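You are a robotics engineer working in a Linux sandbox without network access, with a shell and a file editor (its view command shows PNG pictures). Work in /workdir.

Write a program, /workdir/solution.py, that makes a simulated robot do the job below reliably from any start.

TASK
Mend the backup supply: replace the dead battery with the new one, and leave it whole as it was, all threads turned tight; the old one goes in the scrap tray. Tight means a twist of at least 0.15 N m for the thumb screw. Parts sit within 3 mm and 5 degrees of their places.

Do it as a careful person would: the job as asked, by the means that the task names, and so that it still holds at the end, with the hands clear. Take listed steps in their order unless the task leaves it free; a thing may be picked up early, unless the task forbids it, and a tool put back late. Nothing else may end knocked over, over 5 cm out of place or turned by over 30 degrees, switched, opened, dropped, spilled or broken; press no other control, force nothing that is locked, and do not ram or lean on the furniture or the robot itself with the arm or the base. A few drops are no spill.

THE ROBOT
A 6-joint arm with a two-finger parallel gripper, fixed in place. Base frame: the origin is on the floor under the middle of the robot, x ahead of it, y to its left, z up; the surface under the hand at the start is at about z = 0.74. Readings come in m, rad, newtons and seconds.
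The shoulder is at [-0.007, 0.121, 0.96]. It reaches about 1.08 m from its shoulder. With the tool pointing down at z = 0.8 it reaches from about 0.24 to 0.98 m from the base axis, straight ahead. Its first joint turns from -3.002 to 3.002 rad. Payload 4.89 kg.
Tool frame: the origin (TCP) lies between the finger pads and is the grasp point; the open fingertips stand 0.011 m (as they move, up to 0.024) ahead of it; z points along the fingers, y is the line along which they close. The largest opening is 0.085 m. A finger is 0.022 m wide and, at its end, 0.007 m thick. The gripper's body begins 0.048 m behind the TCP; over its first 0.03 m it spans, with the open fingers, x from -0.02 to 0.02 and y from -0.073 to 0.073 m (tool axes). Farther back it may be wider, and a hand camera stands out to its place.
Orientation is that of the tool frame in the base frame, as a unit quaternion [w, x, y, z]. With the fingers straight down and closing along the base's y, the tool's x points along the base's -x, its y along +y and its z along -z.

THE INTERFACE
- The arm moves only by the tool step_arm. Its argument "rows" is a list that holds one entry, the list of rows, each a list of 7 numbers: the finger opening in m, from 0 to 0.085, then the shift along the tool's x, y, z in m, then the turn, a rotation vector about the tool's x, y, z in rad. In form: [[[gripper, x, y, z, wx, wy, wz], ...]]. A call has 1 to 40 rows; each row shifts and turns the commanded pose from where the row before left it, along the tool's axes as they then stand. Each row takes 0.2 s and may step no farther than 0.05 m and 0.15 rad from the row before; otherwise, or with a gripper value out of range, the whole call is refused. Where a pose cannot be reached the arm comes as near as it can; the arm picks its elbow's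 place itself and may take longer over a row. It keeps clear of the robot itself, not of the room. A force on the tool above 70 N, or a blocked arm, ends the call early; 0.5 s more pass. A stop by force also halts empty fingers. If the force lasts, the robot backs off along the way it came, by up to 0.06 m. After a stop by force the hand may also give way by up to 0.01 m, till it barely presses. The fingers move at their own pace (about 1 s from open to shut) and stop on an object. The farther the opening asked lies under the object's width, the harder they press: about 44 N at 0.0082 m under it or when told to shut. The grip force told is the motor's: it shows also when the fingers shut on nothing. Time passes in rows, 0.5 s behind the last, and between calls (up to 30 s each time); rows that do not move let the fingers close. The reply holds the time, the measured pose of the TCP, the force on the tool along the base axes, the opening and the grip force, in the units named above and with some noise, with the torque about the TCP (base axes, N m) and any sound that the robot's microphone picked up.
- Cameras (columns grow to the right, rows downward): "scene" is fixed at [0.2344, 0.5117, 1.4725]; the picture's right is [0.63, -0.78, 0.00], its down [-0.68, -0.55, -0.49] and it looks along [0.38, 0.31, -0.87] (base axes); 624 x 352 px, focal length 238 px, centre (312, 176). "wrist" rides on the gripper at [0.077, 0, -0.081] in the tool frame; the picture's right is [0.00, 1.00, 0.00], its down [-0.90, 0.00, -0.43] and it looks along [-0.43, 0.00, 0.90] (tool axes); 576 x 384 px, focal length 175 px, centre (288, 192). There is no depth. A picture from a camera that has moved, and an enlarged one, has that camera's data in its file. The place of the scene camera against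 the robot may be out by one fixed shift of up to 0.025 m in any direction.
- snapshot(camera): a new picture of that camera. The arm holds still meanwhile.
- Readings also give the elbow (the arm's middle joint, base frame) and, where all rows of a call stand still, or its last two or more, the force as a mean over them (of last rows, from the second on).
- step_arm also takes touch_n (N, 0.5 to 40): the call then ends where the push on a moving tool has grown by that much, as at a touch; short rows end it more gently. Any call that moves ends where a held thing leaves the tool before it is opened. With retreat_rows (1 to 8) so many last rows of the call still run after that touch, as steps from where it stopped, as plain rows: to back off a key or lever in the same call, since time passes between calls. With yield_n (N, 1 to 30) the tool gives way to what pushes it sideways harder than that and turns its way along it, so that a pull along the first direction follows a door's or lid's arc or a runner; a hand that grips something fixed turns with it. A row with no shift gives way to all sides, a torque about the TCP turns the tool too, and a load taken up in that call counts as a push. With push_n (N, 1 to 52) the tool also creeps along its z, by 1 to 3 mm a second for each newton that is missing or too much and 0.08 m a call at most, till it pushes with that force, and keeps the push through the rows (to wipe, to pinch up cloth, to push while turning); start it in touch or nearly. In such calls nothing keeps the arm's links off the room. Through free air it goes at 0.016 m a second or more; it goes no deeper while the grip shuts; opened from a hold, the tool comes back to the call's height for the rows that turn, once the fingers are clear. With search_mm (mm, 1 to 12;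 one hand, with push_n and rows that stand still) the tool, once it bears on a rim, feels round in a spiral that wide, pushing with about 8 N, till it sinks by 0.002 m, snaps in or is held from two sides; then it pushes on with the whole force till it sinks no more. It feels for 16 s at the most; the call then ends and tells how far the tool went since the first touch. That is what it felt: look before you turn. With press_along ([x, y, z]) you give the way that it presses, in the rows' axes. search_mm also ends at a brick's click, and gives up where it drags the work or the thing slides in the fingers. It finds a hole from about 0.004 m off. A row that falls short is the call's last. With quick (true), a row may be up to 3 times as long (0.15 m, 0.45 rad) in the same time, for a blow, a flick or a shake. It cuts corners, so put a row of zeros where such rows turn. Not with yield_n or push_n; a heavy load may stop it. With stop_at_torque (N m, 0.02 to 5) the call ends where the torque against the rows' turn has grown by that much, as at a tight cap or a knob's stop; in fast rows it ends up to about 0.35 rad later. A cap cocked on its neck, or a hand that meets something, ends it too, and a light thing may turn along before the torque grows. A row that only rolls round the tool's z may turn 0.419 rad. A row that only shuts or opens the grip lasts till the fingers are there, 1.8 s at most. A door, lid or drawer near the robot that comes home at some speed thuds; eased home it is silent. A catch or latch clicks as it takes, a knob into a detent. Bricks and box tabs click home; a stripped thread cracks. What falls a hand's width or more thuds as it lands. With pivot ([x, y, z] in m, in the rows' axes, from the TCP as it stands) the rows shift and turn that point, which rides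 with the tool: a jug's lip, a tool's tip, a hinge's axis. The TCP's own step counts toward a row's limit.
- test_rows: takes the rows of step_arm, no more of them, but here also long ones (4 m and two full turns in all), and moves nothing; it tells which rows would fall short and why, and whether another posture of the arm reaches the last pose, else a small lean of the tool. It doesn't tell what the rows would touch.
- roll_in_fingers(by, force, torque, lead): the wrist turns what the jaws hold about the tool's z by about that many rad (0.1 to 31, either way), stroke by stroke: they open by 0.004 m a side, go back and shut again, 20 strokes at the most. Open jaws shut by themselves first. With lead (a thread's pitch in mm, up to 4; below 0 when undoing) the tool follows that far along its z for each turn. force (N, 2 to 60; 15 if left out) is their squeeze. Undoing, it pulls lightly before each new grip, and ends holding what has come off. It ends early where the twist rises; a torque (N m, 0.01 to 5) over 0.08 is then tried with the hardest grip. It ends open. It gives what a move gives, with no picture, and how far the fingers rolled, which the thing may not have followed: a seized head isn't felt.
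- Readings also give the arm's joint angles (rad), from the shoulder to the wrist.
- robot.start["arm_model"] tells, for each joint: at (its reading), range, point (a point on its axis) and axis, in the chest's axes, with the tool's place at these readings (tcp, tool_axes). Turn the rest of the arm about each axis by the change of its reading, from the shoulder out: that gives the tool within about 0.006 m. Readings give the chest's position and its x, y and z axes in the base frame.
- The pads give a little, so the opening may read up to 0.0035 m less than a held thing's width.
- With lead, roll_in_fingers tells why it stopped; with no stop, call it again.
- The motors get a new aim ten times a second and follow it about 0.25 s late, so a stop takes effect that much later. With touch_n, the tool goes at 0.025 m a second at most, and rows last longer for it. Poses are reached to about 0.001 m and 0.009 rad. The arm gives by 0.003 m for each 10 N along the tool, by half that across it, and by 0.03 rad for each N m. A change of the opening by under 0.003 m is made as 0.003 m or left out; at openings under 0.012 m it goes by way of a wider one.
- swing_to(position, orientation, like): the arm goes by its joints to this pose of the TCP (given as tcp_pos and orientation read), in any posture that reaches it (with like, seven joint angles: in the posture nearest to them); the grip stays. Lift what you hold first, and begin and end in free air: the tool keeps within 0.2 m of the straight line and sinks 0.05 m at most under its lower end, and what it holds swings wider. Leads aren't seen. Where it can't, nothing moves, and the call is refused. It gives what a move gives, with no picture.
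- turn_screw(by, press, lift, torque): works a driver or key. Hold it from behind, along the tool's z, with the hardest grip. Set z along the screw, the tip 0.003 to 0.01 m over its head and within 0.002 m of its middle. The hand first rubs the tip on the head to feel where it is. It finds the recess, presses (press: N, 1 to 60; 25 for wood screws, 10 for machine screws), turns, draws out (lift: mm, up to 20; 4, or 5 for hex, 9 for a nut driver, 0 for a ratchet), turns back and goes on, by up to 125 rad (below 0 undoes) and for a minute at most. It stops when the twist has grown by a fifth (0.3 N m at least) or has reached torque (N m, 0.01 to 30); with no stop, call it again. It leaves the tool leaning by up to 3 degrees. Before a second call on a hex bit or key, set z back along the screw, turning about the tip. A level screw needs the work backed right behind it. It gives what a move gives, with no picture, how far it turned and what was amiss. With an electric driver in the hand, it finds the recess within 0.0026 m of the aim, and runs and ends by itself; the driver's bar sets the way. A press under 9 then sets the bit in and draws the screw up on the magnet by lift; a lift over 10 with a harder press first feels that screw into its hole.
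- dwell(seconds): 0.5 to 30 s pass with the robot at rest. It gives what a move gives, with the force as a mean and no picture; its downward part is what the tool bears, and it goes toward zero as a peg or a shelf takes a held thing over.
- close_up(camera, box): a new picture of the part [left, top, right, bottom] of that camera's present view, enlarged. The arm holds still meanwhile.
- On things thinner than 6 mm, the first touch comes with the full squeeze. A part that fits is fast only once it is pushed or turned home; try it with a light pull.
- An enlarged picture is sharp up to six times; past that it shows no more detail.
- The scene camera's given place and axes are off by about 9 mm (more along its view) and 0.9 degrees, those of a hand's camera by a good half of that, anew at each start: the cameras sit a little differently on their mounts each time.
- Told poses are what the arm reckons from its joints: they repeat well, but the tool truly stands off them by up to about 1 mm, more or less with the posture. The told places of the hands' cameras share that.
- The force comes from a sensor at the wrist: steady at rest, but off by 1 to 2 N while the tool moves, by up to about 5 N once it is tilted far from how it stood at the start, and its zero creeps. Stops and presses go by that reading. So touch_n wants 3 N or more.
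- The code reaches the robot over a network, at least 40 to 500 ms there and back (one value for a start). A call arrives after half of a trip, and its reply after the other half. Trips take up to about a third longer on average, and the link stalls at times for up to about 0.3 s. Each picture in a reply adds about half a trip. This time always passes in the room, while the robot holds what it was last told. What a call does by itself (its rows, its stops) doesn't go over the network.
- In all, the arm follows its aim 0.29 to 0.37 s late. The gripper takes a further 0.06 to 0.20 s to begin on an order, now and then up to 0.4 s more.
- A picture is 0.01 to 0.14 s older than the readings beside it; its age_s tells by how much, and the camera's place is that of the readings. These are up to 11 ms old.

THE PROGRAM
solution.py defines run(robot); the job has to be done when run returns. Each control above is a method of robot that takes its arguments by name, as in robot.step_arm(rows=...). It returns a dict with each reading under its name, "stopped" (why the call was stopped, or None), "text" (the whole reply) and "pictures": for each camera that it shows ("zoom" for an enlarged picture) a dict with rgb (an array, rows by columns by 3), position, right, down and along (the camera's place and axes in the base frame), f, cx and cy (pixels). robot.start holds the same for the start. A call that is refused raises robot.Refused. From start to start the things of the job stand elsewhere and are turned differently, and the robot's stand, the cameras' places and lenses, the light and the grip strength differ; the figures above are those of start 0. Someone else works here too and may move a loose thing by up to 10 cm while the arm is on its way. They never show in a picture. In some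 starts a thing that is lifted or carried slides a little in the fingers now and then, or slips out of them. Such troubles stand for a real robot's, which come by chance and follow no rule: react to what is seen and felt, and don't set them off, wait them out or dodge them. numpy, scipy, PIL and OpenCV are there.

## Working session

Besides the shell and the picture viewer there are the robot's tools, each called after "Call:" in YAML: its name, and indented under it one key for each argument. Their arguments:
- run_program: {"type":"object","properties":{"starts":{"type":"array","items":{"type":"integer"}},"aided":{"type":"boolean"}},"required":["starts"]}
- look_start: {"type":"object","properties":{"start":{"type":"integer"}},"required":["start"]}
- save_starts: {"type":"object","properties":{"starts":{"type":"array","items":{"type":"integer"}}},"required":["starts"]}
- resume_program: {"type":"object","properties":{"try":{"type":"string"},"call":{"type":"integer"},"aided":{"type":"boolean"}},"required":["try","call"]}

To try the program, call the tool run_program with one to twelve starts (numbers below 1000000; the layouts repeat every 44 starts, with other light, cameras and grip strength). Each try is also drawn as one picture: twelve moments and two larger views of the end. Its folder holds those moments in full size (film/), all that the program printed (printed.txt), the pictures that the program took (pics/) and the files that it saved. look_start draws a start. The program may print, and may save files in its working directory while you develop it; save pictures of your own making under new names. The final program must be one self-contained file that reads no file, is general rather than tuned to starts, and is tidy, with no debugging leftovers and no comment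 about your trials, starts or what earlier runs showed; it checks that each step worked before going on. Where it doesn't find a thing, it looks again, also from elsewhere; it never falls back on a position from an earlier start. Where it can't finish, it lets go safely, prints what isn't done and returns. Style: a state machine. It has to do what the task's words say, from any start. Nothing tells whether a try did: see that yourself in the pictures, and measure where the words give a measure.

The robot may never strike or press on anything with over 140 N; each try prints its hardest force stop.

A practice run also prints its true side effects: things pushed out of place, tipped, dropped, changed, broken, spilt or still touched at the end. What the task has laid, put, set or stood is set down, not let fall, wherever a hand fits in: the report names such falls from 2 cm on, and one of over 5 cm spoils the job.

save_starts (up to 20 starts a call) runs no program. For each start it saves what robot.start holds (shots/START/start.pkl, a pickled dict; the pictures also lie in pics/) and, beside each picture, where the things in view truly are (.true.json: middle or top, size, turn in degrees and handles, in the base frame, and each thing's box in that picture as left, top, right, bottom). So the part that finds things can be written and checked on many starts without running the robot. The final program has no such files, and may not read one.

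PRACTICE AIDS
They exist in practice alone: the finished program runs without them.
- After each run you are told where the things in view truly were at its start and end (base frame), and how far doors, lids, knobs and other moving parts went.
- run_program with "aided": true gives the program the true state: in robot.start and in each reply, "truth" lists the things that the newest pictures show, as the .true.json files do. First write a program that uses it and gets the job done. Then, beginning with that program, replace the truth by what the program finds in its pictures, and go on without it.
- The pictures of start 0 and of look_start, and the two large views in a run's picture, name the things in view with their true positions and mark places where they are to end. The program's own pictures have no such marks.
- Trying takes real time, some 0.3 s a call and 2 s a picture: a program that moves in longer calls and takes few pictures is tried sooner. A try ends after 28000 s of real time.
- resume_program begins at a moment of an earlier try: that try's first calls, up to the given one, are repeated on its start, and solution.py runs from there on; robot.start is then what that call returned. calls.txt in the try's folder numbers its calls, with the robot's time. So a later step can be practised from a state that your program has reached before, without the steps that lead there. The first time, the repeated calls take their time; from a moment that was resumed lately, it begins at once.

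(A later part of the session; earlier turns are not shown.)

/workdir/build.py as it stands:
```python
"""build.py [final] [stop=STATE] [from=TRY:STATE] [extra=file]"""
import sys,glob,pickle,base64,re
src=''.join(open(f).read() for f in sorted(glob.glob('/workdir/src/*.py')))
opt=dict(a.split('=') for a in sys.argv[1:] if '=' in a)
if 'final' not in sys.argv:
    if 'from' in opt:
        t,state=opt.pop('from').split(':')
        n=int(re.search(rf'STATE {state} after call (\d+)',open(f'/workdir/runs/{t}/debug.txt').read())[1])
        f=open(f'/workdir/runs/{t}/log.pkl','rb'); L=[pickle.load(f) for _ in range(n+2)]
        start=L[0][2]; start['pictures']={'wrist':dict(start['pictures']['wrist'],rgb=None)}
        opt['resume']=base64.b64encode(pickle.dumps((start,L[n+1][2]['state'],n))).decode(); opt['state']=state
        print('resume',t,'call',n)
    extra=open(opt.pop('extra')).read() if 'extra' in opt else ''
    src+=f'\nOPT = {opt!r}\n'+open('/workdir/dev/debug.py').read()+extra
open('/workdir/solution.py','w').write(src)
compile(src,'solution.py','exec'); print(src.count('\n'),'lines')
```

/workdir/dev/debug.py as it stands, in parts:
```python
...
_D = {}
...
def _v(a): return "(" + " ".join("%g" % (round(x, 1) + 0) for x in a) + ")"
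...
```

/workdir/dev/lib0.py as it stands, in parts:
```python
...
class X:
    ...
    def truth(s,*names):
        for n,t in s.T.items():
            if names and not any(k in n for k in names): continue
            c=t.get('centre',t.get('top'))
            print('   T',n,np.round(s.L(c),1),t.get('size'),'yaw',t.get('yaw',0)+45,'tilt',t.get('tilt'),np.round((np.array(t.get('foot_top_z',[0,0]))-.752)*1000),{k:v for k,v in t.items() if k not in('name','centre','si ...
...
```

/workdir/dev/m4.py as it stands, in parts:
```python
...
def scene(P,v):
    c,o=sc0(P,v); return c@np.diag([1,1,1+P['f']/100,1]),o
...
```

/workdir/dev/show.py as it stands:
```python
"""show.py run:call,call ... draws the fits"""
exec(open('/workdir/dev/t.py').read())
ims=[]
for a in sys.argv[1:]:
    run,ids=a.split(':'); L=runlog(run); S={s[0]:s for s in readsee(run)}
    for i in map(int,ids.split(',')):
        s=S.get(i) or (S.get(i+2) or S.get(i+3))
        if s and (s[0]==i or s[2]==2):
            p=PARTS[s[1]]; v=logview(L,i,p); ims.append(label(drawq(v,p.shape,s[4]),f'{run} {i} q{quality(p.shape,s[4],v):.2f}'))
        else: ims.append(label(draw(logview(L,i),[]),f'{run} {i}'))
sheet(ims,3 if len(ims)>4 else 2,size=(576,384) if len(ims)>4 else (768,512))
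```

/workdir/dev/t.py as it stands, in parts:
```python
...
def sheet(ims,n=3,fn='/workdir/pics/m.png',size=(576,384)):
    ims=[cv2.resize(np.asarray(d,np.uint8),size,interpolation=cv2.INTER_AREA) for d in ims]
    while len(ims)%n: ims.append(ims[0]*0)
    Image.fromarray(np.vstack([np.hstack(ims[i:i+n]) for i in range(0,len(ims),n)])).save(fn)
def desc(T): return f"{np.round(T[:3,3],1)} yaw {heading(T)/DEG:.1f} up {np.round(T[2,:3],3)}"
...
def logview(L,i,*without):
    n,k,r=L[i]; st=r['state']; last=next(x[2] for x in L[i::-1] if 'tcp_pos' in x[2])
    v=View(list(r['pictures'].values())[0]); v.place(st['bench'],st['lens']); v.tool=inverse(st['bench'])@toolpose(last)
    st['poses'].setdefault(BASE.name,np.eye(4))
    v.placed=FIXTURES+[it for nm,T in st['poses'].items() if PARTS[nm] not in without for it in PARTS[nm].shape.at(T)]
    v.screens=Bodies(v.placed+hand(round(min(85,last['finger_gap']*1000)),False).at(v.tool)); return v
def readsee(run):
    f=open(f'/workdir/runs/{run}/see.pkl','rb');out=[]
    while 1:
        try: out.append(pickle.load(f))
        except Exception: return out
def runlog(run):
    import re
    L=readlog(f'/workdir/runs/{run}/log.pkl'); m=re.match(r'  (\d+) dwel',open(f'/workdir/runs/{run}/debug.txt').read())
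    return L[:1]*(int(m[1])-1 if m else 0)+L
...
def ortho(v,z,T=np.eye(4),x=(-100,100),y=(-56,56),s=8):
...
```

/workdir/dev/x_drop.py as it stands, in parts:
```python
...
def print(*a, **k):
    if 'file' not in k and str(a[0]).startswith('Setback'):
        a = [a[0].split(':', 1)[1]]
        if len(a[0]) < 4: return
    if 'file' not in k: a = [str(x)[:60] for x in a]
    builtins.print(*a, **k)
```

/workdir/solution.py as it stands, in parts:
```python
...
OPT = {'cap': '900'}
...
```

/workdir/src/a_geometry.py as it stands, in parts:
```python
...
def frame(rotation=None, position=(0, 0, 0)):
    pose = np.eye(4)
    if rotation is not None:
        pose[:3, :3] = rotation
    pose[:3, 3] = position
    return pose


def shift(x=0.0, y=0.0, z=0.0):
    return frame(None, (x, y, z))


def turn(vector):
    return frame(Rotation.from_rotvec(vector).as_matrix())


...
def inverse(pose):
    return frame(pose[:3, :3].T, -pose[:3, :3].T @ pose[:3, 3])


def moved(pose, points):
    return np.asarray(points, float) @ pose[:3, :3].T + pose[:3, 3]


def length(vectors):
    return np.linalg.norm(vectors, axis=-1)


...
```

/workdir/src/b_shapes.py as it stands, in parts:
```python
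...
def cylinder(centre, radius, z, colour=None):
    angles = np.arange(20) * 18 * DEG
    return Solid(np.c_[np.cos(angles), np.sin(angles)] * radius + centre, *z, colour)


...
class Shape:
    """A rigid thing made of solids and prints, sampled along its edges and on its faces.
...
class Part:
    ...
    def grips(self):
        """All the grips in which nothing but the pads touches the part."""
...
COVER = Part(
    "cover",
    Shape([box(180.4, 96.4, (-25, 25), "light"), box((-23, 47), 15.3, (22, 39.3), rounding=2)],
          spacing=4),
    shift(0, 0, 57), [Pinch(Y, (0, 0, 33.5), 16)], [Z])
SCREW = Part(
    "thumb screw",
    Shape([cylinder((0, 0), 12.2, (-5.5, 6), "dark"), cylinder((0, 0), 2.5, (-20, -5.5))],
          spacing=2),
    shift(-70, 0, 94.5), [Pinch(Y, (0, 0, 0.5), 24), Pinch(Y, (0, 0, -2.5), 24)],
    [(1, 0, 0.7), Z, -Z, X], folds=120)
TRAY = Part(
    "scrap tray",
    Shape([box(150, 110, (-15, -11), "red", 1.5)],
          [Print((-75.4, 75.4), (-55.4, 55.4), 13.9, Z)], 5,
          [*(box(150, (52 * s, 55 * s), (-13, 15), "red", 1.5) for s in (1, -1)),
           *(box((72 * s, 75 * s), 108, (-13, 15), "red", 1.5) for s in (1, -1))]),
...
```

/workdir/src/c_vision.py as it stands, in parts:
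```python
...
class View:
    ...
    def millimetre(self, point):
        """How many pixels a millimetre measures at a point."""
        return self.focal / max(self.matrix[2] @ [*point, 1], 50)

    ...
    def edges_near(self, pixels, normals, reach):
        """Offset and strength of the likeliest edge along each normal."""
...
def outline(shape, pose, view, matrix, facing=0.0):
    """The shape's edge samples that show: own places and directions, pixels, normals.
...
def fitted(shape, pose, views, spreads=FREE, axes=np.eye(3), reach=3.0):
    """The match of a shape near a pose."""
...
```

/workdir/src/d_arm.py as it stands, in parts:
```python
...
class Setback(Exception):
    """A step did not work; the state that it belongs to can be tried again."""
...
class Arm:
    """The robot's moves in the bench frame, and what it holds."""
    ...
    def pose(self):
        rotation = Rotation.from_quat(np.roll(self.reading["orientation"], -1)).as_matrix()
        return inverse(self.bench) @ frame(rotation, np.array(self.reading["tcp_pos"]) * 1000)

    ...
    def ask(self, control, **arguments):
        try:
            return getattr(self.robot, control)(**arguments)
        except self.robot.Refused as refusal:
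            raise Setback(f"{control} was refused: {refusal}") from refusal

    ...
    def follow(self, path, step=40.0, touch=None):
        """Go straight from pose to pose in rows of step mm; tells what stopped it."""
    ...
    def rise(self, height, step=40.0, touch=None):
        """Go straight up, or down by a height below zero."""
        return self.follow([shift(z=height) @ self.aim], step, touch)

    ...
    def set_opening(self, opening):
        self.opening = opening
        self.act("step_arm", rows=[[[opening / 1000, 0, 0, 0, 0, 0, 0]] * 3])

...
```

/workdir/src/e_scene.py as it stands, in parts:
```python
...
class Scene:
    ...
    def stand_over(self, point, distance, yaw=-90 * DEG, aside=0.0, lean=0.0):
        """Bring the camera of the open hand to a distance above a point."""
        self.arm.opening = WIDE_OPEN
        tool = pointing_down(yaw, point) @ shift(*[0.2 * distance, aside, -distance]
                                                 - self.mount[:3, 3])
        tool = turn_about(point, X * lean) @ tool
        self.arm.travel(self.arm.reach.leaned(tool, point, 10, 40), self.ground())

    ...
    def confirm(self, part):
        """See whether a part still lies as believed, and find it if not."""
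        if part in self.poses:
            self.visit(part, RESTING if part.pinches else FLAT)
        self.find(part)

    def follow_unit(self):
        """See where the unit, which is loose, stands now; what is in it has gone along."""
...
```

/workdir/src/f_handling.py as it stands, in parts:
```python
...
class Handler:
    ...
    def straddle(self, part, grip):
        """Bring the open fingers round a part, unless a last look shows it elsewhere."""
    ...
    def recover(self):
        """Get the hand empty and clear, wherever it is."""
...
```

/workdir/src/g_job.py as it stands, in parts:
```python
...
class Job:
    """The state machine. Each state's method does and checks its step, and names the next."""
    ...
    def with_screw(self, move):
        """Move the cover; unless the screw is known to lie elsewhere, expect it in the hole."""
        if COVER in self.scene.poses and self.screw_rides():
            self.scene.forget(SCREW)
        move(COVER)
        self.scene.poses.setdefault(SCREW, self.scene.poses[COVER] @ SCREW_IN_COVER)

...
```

View /workdir/pics/m.png

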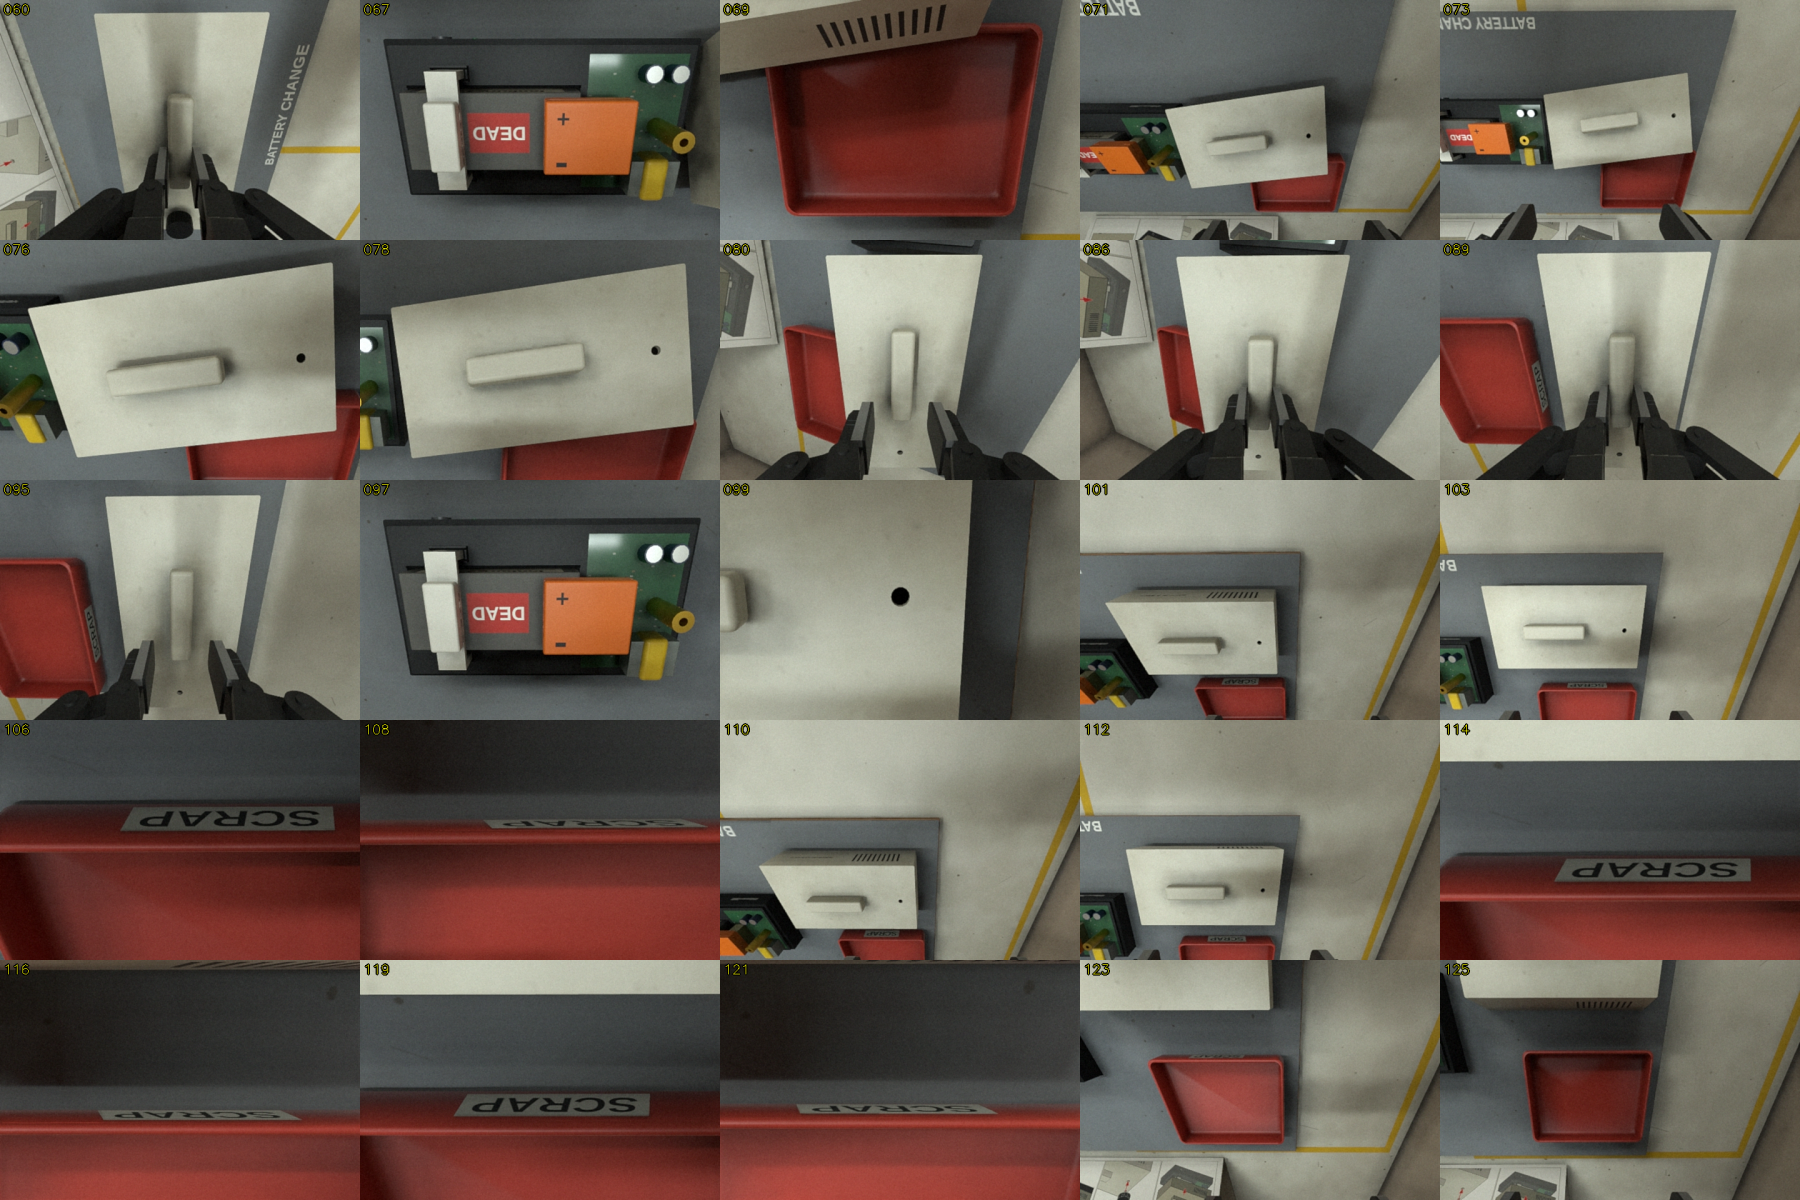

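```bash
cd /workdir && ls runs/030_start30/film; python - <<'E'
exec(open('/workdir/dev/t.py').read())
fs=sorted(glob.glob('/workdir/runs/030_start30/film/*.png'))
print(Image.open(fs[0]).size)
sheet([np.array(Image.open(f).convert('RGB')) for f in (fs[1],fs[4])],1,size=(1248,704))
E
```

```text
00_0s.png
01_44s.png
02_259s.png
03_327s.png
04_505s.png
05_724s.png
06_1026s.png
07_1444s.png
08_2049s.png
09_2415s.png
10_2837s.png
11_3163s.png
(640, 400)
```

View /workdir/pics/m.png

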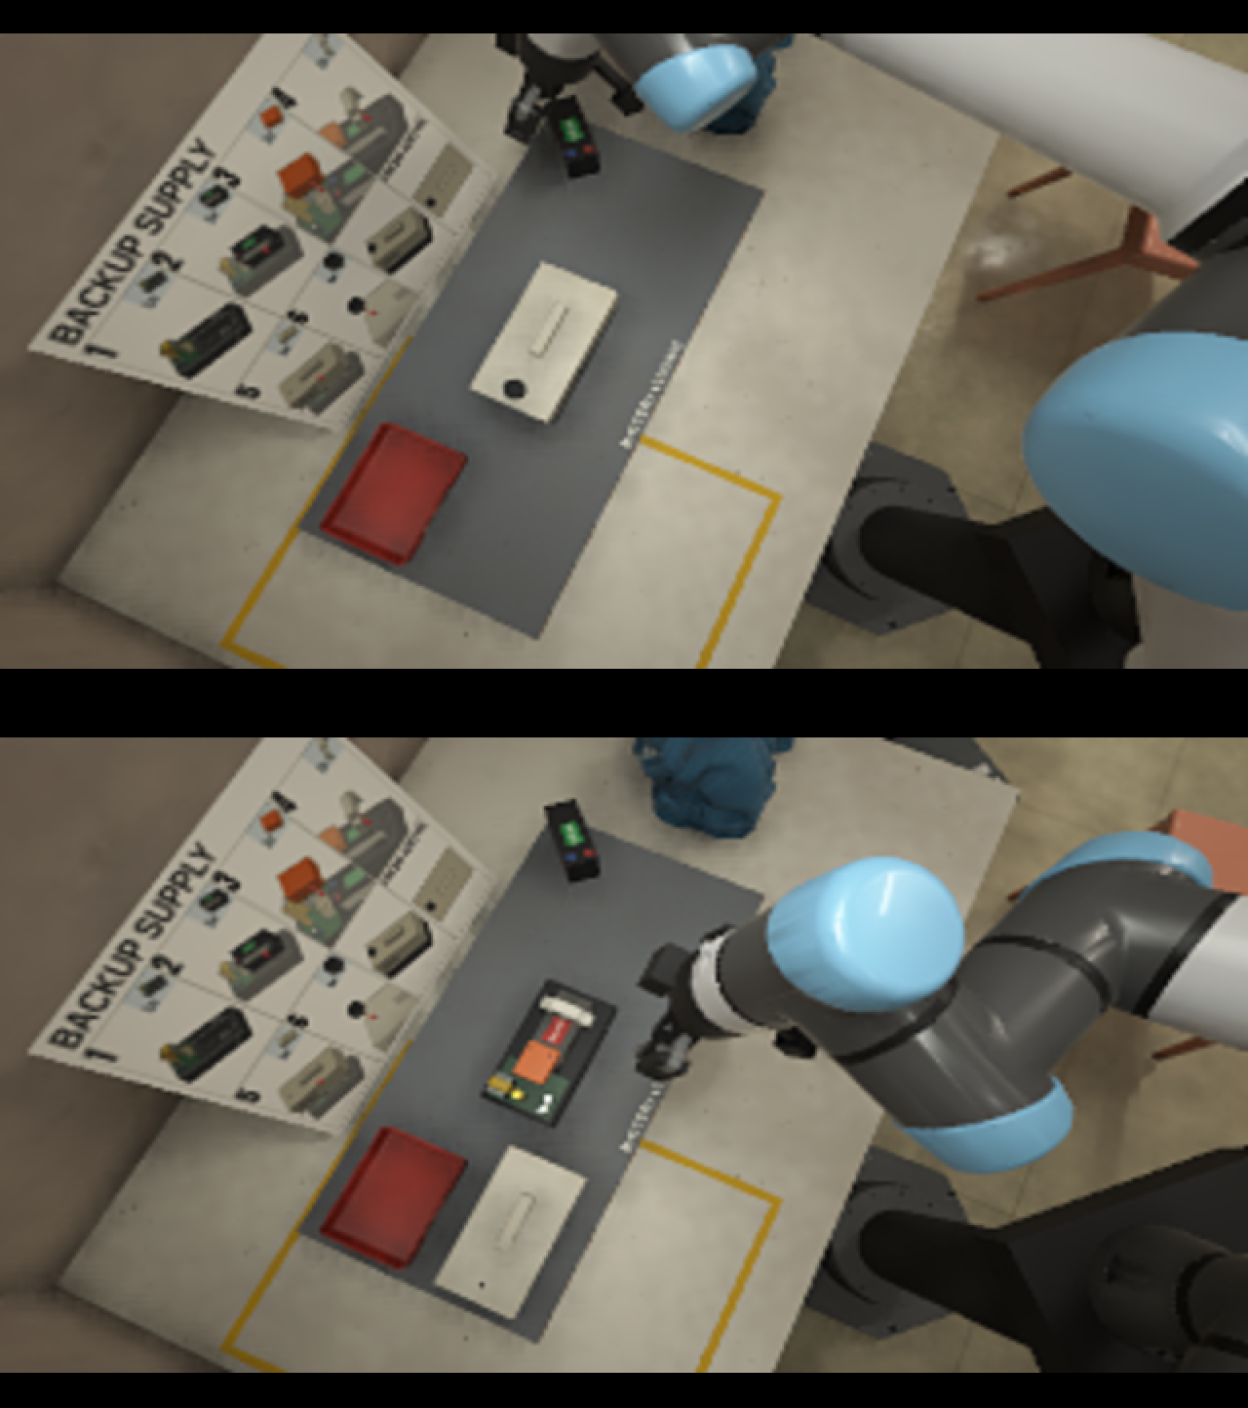

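```bash
cd /workdir && cat > dev/x_exp.py <<'E'
_act = Arm.act
def _act2(self, control, **k):
    d = _D.get('drop')
    if d is not None and control == 'step_arm' and self.load and 'touch_n' not in k:
        rows = k['rows'][0]
        if d < len(rows):
            _D['drop'] = None; o = self.opening
            rows = rows[:d] + [[(o + 30) / 1000, *r[1:]] for r in (rows + [[0] * 7] * 3)[d:d + 3]]
            self.reading = self.ask(control, rows=[rows]); self.aim = self.pose
            _D['at'] = _v((self.pose @ self.in_hand)[:3, 3].round())
            self.set_opening(o + 30); self.set_opening(o)
            raise Setback('inject')
        _D['drop'] = d - len(rows)
    return _act(self, control, **k)
Arm.act = _act2
def _where(job):
    job.scene.stand_over(np.array([-200, -150, 0.]), 480)
    out = {}
    for cam in ('wrist', 'scene'):
        job.arm.ask('snapshot', camera=cam)
        for p in (SCREW, COVER):
            t = next((t for n, t in _D['log'].truth.items() if p.name in n), None)
            if t: out[p] = (moved(inverse(job.arm.bench), np.array(t['centre']) * 1000).round(), t.get('tilt'))
    return out
def _expA(self):
    rng = np.random.default_rng(int(abs(self.scene.lens[0]) * 1e6))
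    self.scene.confirm(TRAY)
    for i in range(6):
        move = self.fit if i % 2 else self.park
        _D['drop'] = int(rng.integers(10, 24) if i % 2 else rng.integers(2, 15)); _D['at'] = None
        try: self.with_screw(move)
        except Setback as e: self.handler.recover()
        _D['drop'] = None
        w = _where(self); s, c = w.get(SCREW), w.get(COVER)
        rides = s and c and abs(length(s[0] - c[0]) - 72.5) < 4 and abs(s[1] - c[1]) < 12
        print(f"{'in' if i % 2 else 'out'}{_D['at']}", 'ok;' if rides else f"screw {s and (_v(s[0]), s[1])} cover {c and (_v(c[0]), c[1])}", end=' ')
        if not rides: break
        for _ in range(3):
            try:
                self.scene.follow_unit(); self.with_screw(move); break
            except Setback as e:
                self.handler.recover(); print('[', str(e)[:30], ']', end='')
        else: break
    raise _Cap
def _expB(self):
    rng = np.random.default_rng(int(abs(self.scene.lens[0]) * 1e6))
    arm = self.arm
    self.handler.straddle(SCREW, SCREW.grips[0]); arm.set_opening(10); arm.rise(18, 3)
    arm.follow([shift(x=-50) @ arm.aim], 20)
    h = rng.uniform(0, 50); arm.rise(-h, 20); arm.set_opening(40); arm.rise(50)
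    s = _where(self).get(SCREW); print(f'from {92-h:.0f}', s and (_v(s[0]), s[1]))
    raise _Cap
Job.remove_cover = _expA if OPT.get('exp') == 'A' else _expB
E
python build.py cap=2500 extra=dev/x_exp.py exp=A; python dev/show.py 031_start30:189,218,222,216
```

```text
1863 lines
```

View /workdir/pics/m.png

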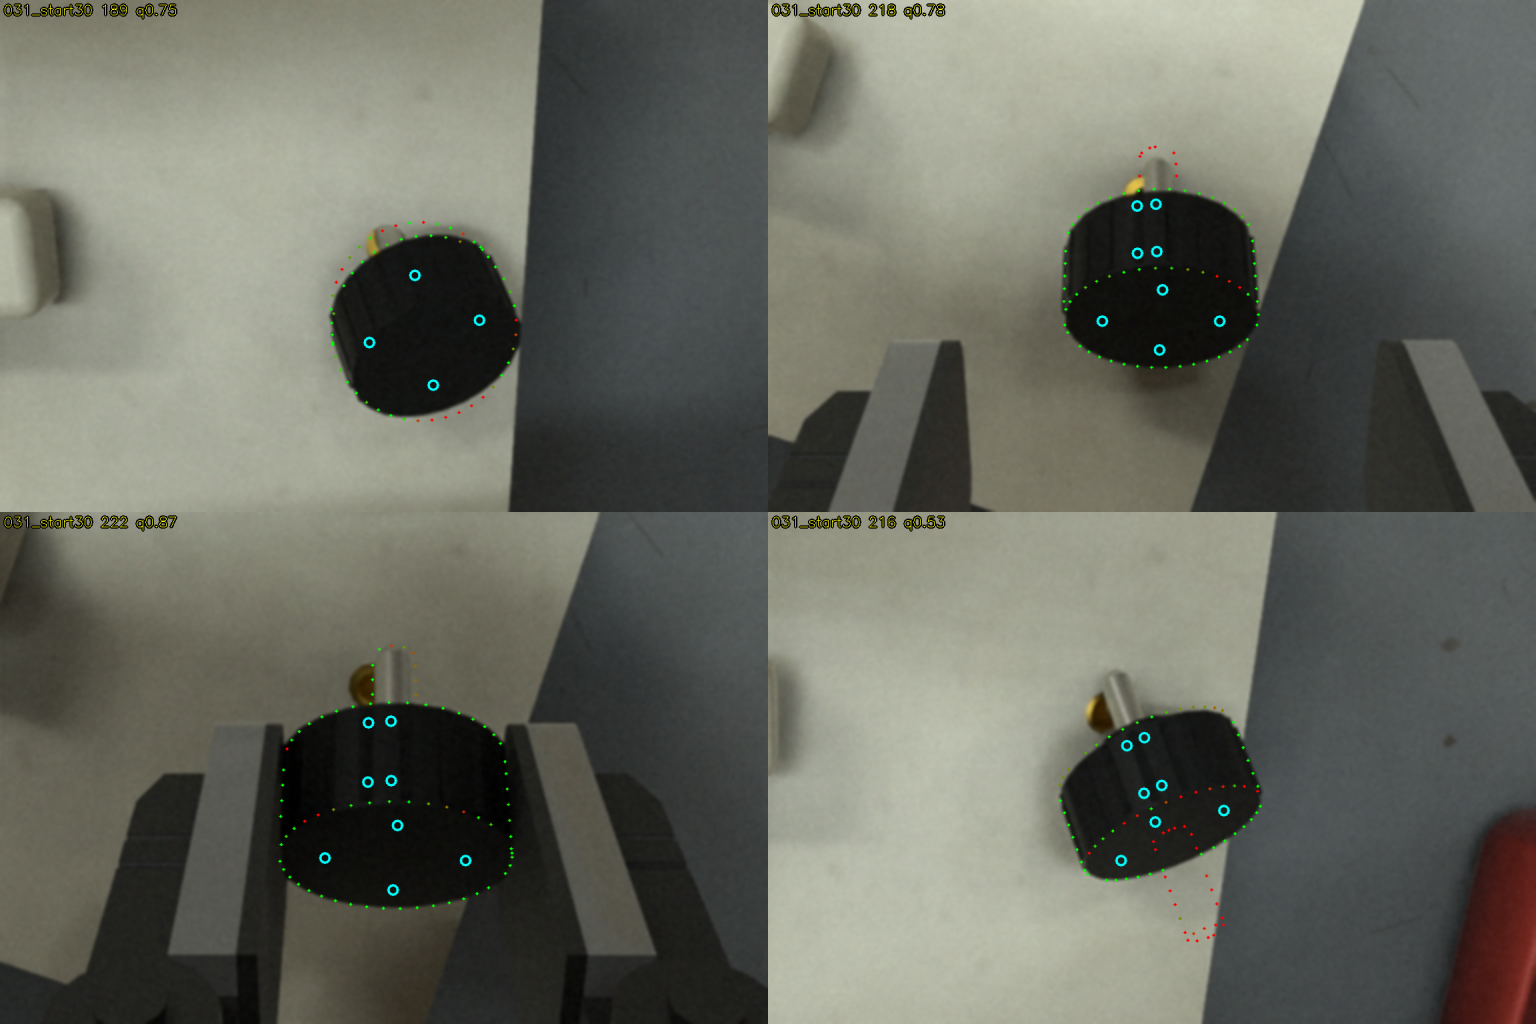

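Call:
run_program:
  starts: [136,137,138,139,140,141,142,143]
  aided: true

```text
start 136: the program ran to its end; ended at 290 s after 58 calls; force stops 0; side effects: none; picture: runs/032_start136/film.png
truly, at the start (base frame, m): new battery middle [0.791, 0.405, 0.781], turned -155.0 degrees; supply cover middle [0.601, 0.566, 0.816], turned -45.0 degrees; thumb screw middle [0.552, 0.615, 0.835], turned -45.0 degrees; ups scrap top [0.484, 0.795, 0.756], turned -45.0 degrees; backup supply unit middle [0.601, 0.566, 0.791], turned -45.0 degrees; grey job board middle [0.608, 0.573, 0.746], turned -45.0 degrees
truly, at the end (base frame, m): new battery middle [0.791, 0.405, 0.781], turned -155.0 degrees; supply cover middle [0.541, 0.625, 0.819], turned -45.0 degrees; battery clamp middle [0.638, 0.529, 0.807], turned -45.0 degrees; thumb screw middle [0.487, 0.679, 0.821], turned 44.0 degrees; dead battery middle [0.621, 0.546, 0.786], turned -45.0 degrees; ups scrap top [0.484, 0.797, 0.756], turned -45.0 degrees
out(-132 0 116) screw ('(-161 -1 69)', 44) cover ('(-84 -1 67)', 14) TIME CAP

start 137: the program ran to its end; ended at 295 s after 56 calls; force stops 0; side effects: none; picture: runs/032_start137/film.png
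truly, at the start (base frame, m): new battery middle [0.777, 0.409, 0.781], turned 70.0 degrees; supply cover middle [0.601, 0.566, 0.816], turned -45.0 degrees; thumb screw middle [0.552, 0.615, 0.835], turned -45.0 degrees; ups scrap top [0.484, 0.795, 0.756], turned -45.0 degrees
truly, at the end (base frame, m): new battery middle [0.777, 0.409, 0.781], turned 70.0 degrees; supply cover middle [0.392, 0.502, 0.772], turned -52.0 degrees; terminal link middle [0.584, 0.583, 0.813], turned -45.0 degrees; battery clamp middle [0.638, 0.529, 0.807], turned -45.0 degrees; thumb screw middle [0.4, 0.719, 0.764], turned 67.0 degrees; dead battery middle [0.621, 0.546, 0.786], turned -45.0 degrees; ups scrap top [0.484, 0.795, 0.756], turned -45.0 degrees
out(-175 1 117) screw ('(-251 -33 12)', 90) cover ('(-103 -192 20)', 180) TIME CAP

start 138: the program ran to its end; ended at 310 s after 60 calls; force stops 0; side effects: none; picture: runs/032_start138/film.png
truly, at the start (base frame, m): new battery middle [0.647, 0.429, 0.781], turned -174.0 degrees; supply cover middle [0.46, 0.566, 0.816], turned -45.0 degrees; thumb screw middle [0.41, 0.615, 0.835], turned -45.0 degrees; ups scrap top [0.343, 0.795, 0.756], turned -45.0 degrees; backup supply unit middle [0.46, 0.566, 0.791], turned -45.0 degrees; grey job board middle [0.467, 0.573, 0.746], turned -45.0 degrees
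truly, at the end (base frame, m): new battery middle [0.647, 0.429, 0.781], turned -174.0 degrees; supply cover middle [0.444, 0.581, 0.827], turned -45.0 degrees; thumb screw middle [0.286, 0.741, 0.765], turned 41.0 degrees; ups scrap top [0.343, 0.795, 0.756], turned -45.0 degrees
out(-88 -1 112) screw ('(-246 2 13)', 180) cover ('(-21 1 75)', 9) TIME CAP

start 139: the program ran to its end; ended at 310 s after 58 calls; force stops 0; side effects: none; picture: runs/032_start139/film.png
truly, at the start (base frame, m): new battery middle [0.796, 0.379, 0.781], turned -91.0 degrees; supply cover middle [0.601, 0.566, 0.816], turned -45.0 degrees; thumb screw middle [0.552, 0.615, 0.835], turned -45.0 degrees; ups scrap top [0.484, 0.795, 0.756], turned -45.0 degrees
truly, at the end (base frame, m): new battery middle [0.796, 0.379, 0.781], turned -91.0 degrees; supply cover middle [0.559, 0.6, 0.824], turned -43.0 degrees; battery clamp middle [0.638, 0.529, 0.807], turned -45.0 degrees; thumb screw middle [0.447, 0.724, 0.765], turned 107.0 degrees; dead battery middle [0.621, 0.546, 0.786], turned -45.0 degrees; ups scrap top [0.484, 0.796, 0.756], turned -45.0 degrees
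out(-110 -1 112) screw ('(-222 3 13)', 180) cover ('(-55 -5 72)', 13) TIME CAP

start 140: the program ran to its end; ended at 296 s after 56 calls; force stops 0; side effects: none; picture: runs/032_start140/film.png
truly, at the start (base frame, m): new battery middle [0.886, 0.438, 0.781], turned -19.0 degrees; supply cover middle [0.636, 0.531, 0.816], turned -45.0 degrees; thumb screw middle [0.587, 0.58, 0.835], turned -45.0 degrees; ups scrap top [0.519, 0.76, 0.756], turned -45.0 degrees
truly, at the end (base frame, m): new battery middle [0.886, 0.438, 0.781], turned -19.0 degrees; supply cover middle [0.355, 0.552, 0.773], turned -29.0 degrees; terminal link middle [0.619, 0.548, 0.813], turned -45.0 degrees; battery clamp middle [0.673, 0.494, 0.807], turned -45.0 degrees; thumb screw middle [0.318, 0.614, 0.753], turned 118.0 degrees; dead battery middle [0.656, 0.511, 0.786], turned -45.0 degrees; ups scrap top [0.519, 0.76, 0.756], turned -45.0 degrees
out(-220 -2 83) screw ('(-283 -165 1)', 180) cover ('(-213 -183 21)', 158) TIME CAP

start 141: the program ran to its end; ended at 293 s after 57 calls; force stops 0; side effects: none; picture: runs/032_start141/film.png
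truly, at the start (base frame, m): new battery middle [0.727, 0.451, 0.781], turned 116.0 degrees; supply cover middle [0.46, 0.566, 0.816], turned -45.0 degrees; thumb screw middle [0.41, 0.615, 0.835], turned -45.0 degrees; ups scrap top [0.343, 0.795, 0.756], turned -45.0 degrees
truly, at the end (base frame, m): new battery middle [0.727, 0.451, 0.781], turned 116.0 degrees; supply cover middle [0.394, 0.631, 0.818], turned -47.0 degrees; battery clamp middle [0.496, 0.529, 0.807], turned -45.0 degrees; thumb screw middle [0.305, 0.716, 0.765], turned 2.0 degrees; dead battery middle [0.479, 0.546, 0.786], turned -45.0 degrees; ups scrap top [0.341, 0.799, 0.756], turned -46.0 degrees
out(-133 0 116) screw ('(-216 -5 11)', 180) cover ('(-93 -2 64)', 23) TIME CAP

start 142: the program ran to its end; ended at 286 s after 58 calls; force stops 0; side effects: none; picture: runs/032_start142/film.png
truly, at the start (base frame, m): new battery middle [0.838, 0.431, 0.781], turned -72.0 degrees; supply cover middle [0.565, 0.531, 0.816], turned -45.0 degrees; thumb screw middle [0.516, 0.58, 0.835], turned -45.0 degrees; ups scrap top [0.449, 0.76, 0.756], turned -45.0 degrees; backup supply unit middle [0.565, 0.531, 0.791], turned -45.0 degrees; grey job board middle [0.573, 0.538, 0.746], turned -45.0 degrees
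truly, at the end (base frame, m): new battery middle [0.838, 0.431, 0.781], turned -72.0 degrees; supply cover middle [0.545, 0.551, 0.827], turned -45.0 degrees; thumb screw middle [0.459, 0.638, 0.765], turned 152.0 degrees; ups scrap top [0.449, 0.76, 0.756], turned -45.0 degrees
out(-89 -1 112) screw ('(-150 1 12)', 180) cover ('(-28 0 74)', 9) TIME CAP

start 143: the program ran to its end; ended at 301 s after 56 calls; force stops 0; side effects: none; picture: runs/032_start143/film.png
truly, at the start (base frame, m): new battery middle [0.728, 0.421, 0.781], turned 26.0 degrees; supply cover middle [0.53, 0.566, 0.816], turned -45.0 degrees; thumb screw middle [0.481, 0.615, 0.835], turned -45.0 degrees; ups scrap top [0.414, 0.795, 0.756], turned -45.0 degrees; blue staff t-shirt middle [0.878, 0.22, 0.784], its own corners (two of the hem, then the upper outer ends) [[0.818, 0.148, 0.743], [0.873, 0.241, 0.742], [0.913, 0.072, 0.752], [0.788, 0.214, 0.741]], the middle of its top edge [0.979, 0.275, 0.745], 12% lying open
truly, at the end (base frame, m): new battery middle [0.728, 0.421, 0.781], turned 26.0 degrees; supply cover middle [0.288, 0.558, 0.772], turned -58.0 degrees; terminal link middle [0.513, 0.583, 0.813], turned -45.0 degrees; battery clamp middle [0.567, 0.529, 0.807], turned -45.0 degrees; thumb screw middle [0.296, 0.761, 0.765], turned 22.0 degrees; dead battery middle [0.55, 0.546, 0.786], turned -45.0 degrees; ups scrap top [0.414, 0.796, 0.756], turned -45.0 degrees
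out(-198 0 106) screw ('(-304 -29 12)', 180) cover ('(-166 -178 19)', 180) TIME CAP
```

```bash
cd /workdir && cat > /tmp/s1.py <<'E'
exec(open('/workdir/dev/t.py').read())
head=Shape([cylinder((0,0),12.2,(-5.5,6),"dark")],spacing=2)
ims=[]
for run,ids in (('031_start30',(214,216,218)),('027_start62',(123,125))):
    L=runlog(run); S=[s for s in readsee(run) if s[0]==ids[-1]]; s=S[-1]
    vs=[logview(L,i,SCREW) for i in ids]
    for r in (11.8,12,12.2):
      for h in (5.5,6,6.5):
        sh=Shape([cylinder((0,0),r,(-h,6),"dark")],spacing=2); m=fitted(sh,s[4],vs)
        res=np.concatenate([ (lambda o:o[0][o[1]>.3]/v.millimetre(m.pose[:3,3]))(v.edges_near(*outline(sh,m.pose,v,v.matrix)[2:],4)) for v in vs])
        print(run,r,h,round(m.quality,3),desc(m.pose),np.mean(np.abs(res)).round(3))
    m=fitted(Shape([cylinder((0,0),12,(-6,6),"dark")],spacing=2),s[4],vs)
    for v in vs:
        e=moved(inverse(m.pose),v.eye); a=np.arctan2(e[1],e[0])
        T=m.pose@turn(Z*a)@frame(np.c_[Y,Z,X])
        ims.append(ortho(v,0,T,(-20,20),(-30,10),12))
sheet(ims,3,size=(480,480))
E
python /tmp/s1.py
```

```text
031_start30 11.8 5.5 0.788 [-74.8   9.4  95.2] yaw -63.6 up [ 0.8  -0.06  0.59] 0.204
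031_start30 11.8 6 0.658 [-74.9   9.5  94.8] yaw -71.3 up [0.81 0.01 0.59] 0.276
031_start30 11.8 6.5 0.601 [-74.8   9.6  94.6] yaw -88.2 up [0.79 0.15 0.6 ] 0.266
031_start30 12 5.5 0.796 [-74.8   9.5  95. ] yaw -61.6 up [ 0.81 -0.08  0.58] 0.186
031_start30 12 6 0.646 [-74.8   9.6  94.7] yaw -60.5 up [ 0.81 -0.08  0.58] 0.29
031_start30 12 6.5 0.65 [-74.8   9.4  95.1] yaw -64.6 up [ 0.8  -0.05  0.59] 0.151
031_start30 12.2 5.5 0.791 [-74.7   9.6  95. ] yaw -79.0 up [0.82 0.06 0.57] 0.206
031_start30 12.2 6 0.654 [-74.8   9.6  94.7] yaw -81.2 up [0.81 0.09 0.57] 0.302
031_start30 12.2 6.5 0.724 [-74.6   9.3  95.2] yaw -75.9 up [0.81 0.04 0.58] 0.159
027_start62 11.8 5.5 0.706 [-103.3   62.4    7.5] yaw -158.7 up [-0.03  0.01 -1.  ] 0.227
027_start62 11.8 6 0.721 [-103.3   62.5    7. ] yaw -159.1 up [-0.04  0.02 -1.  ] 0.235
027_start62 11.8 6.5 0.733 [-103.3   62.6    6.4] yaw -158.2 up [-0.03  0.03 -1.  ] 0.218
027_start62 12 5.5 0.815 [-103.3   62.7    6.9] yaw -158.0 up [-0.01  0.01 -1.  ] 0.14
027_start62 12 6 0.804 [-103.3   62.8    6.4] yaw -159.1 up [-0.01  0.02 -1.  ] 0.146
027_start62 12 6.5 0.812 [-103.3   62.9    5.9] yaw -158.6 up [-0.02  0.03 -1.  ] 0.155
027_start62 12.2 5.5 0.888 [-103.3   62.9    6.6] yaw -158.4 up [ 0.  0. -1.] 0.145
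027_start62 12.2 6 0.871 [-103.3   62.9    6. ] yaw -158.3 up [ 0.    0.01 -1.  ] 0.175
027_start62 12.2 6.5 0.859 [-103.3   63.     5.5] yaw -157.5 up [-0.    0.02 -1.  ] 0.219
```

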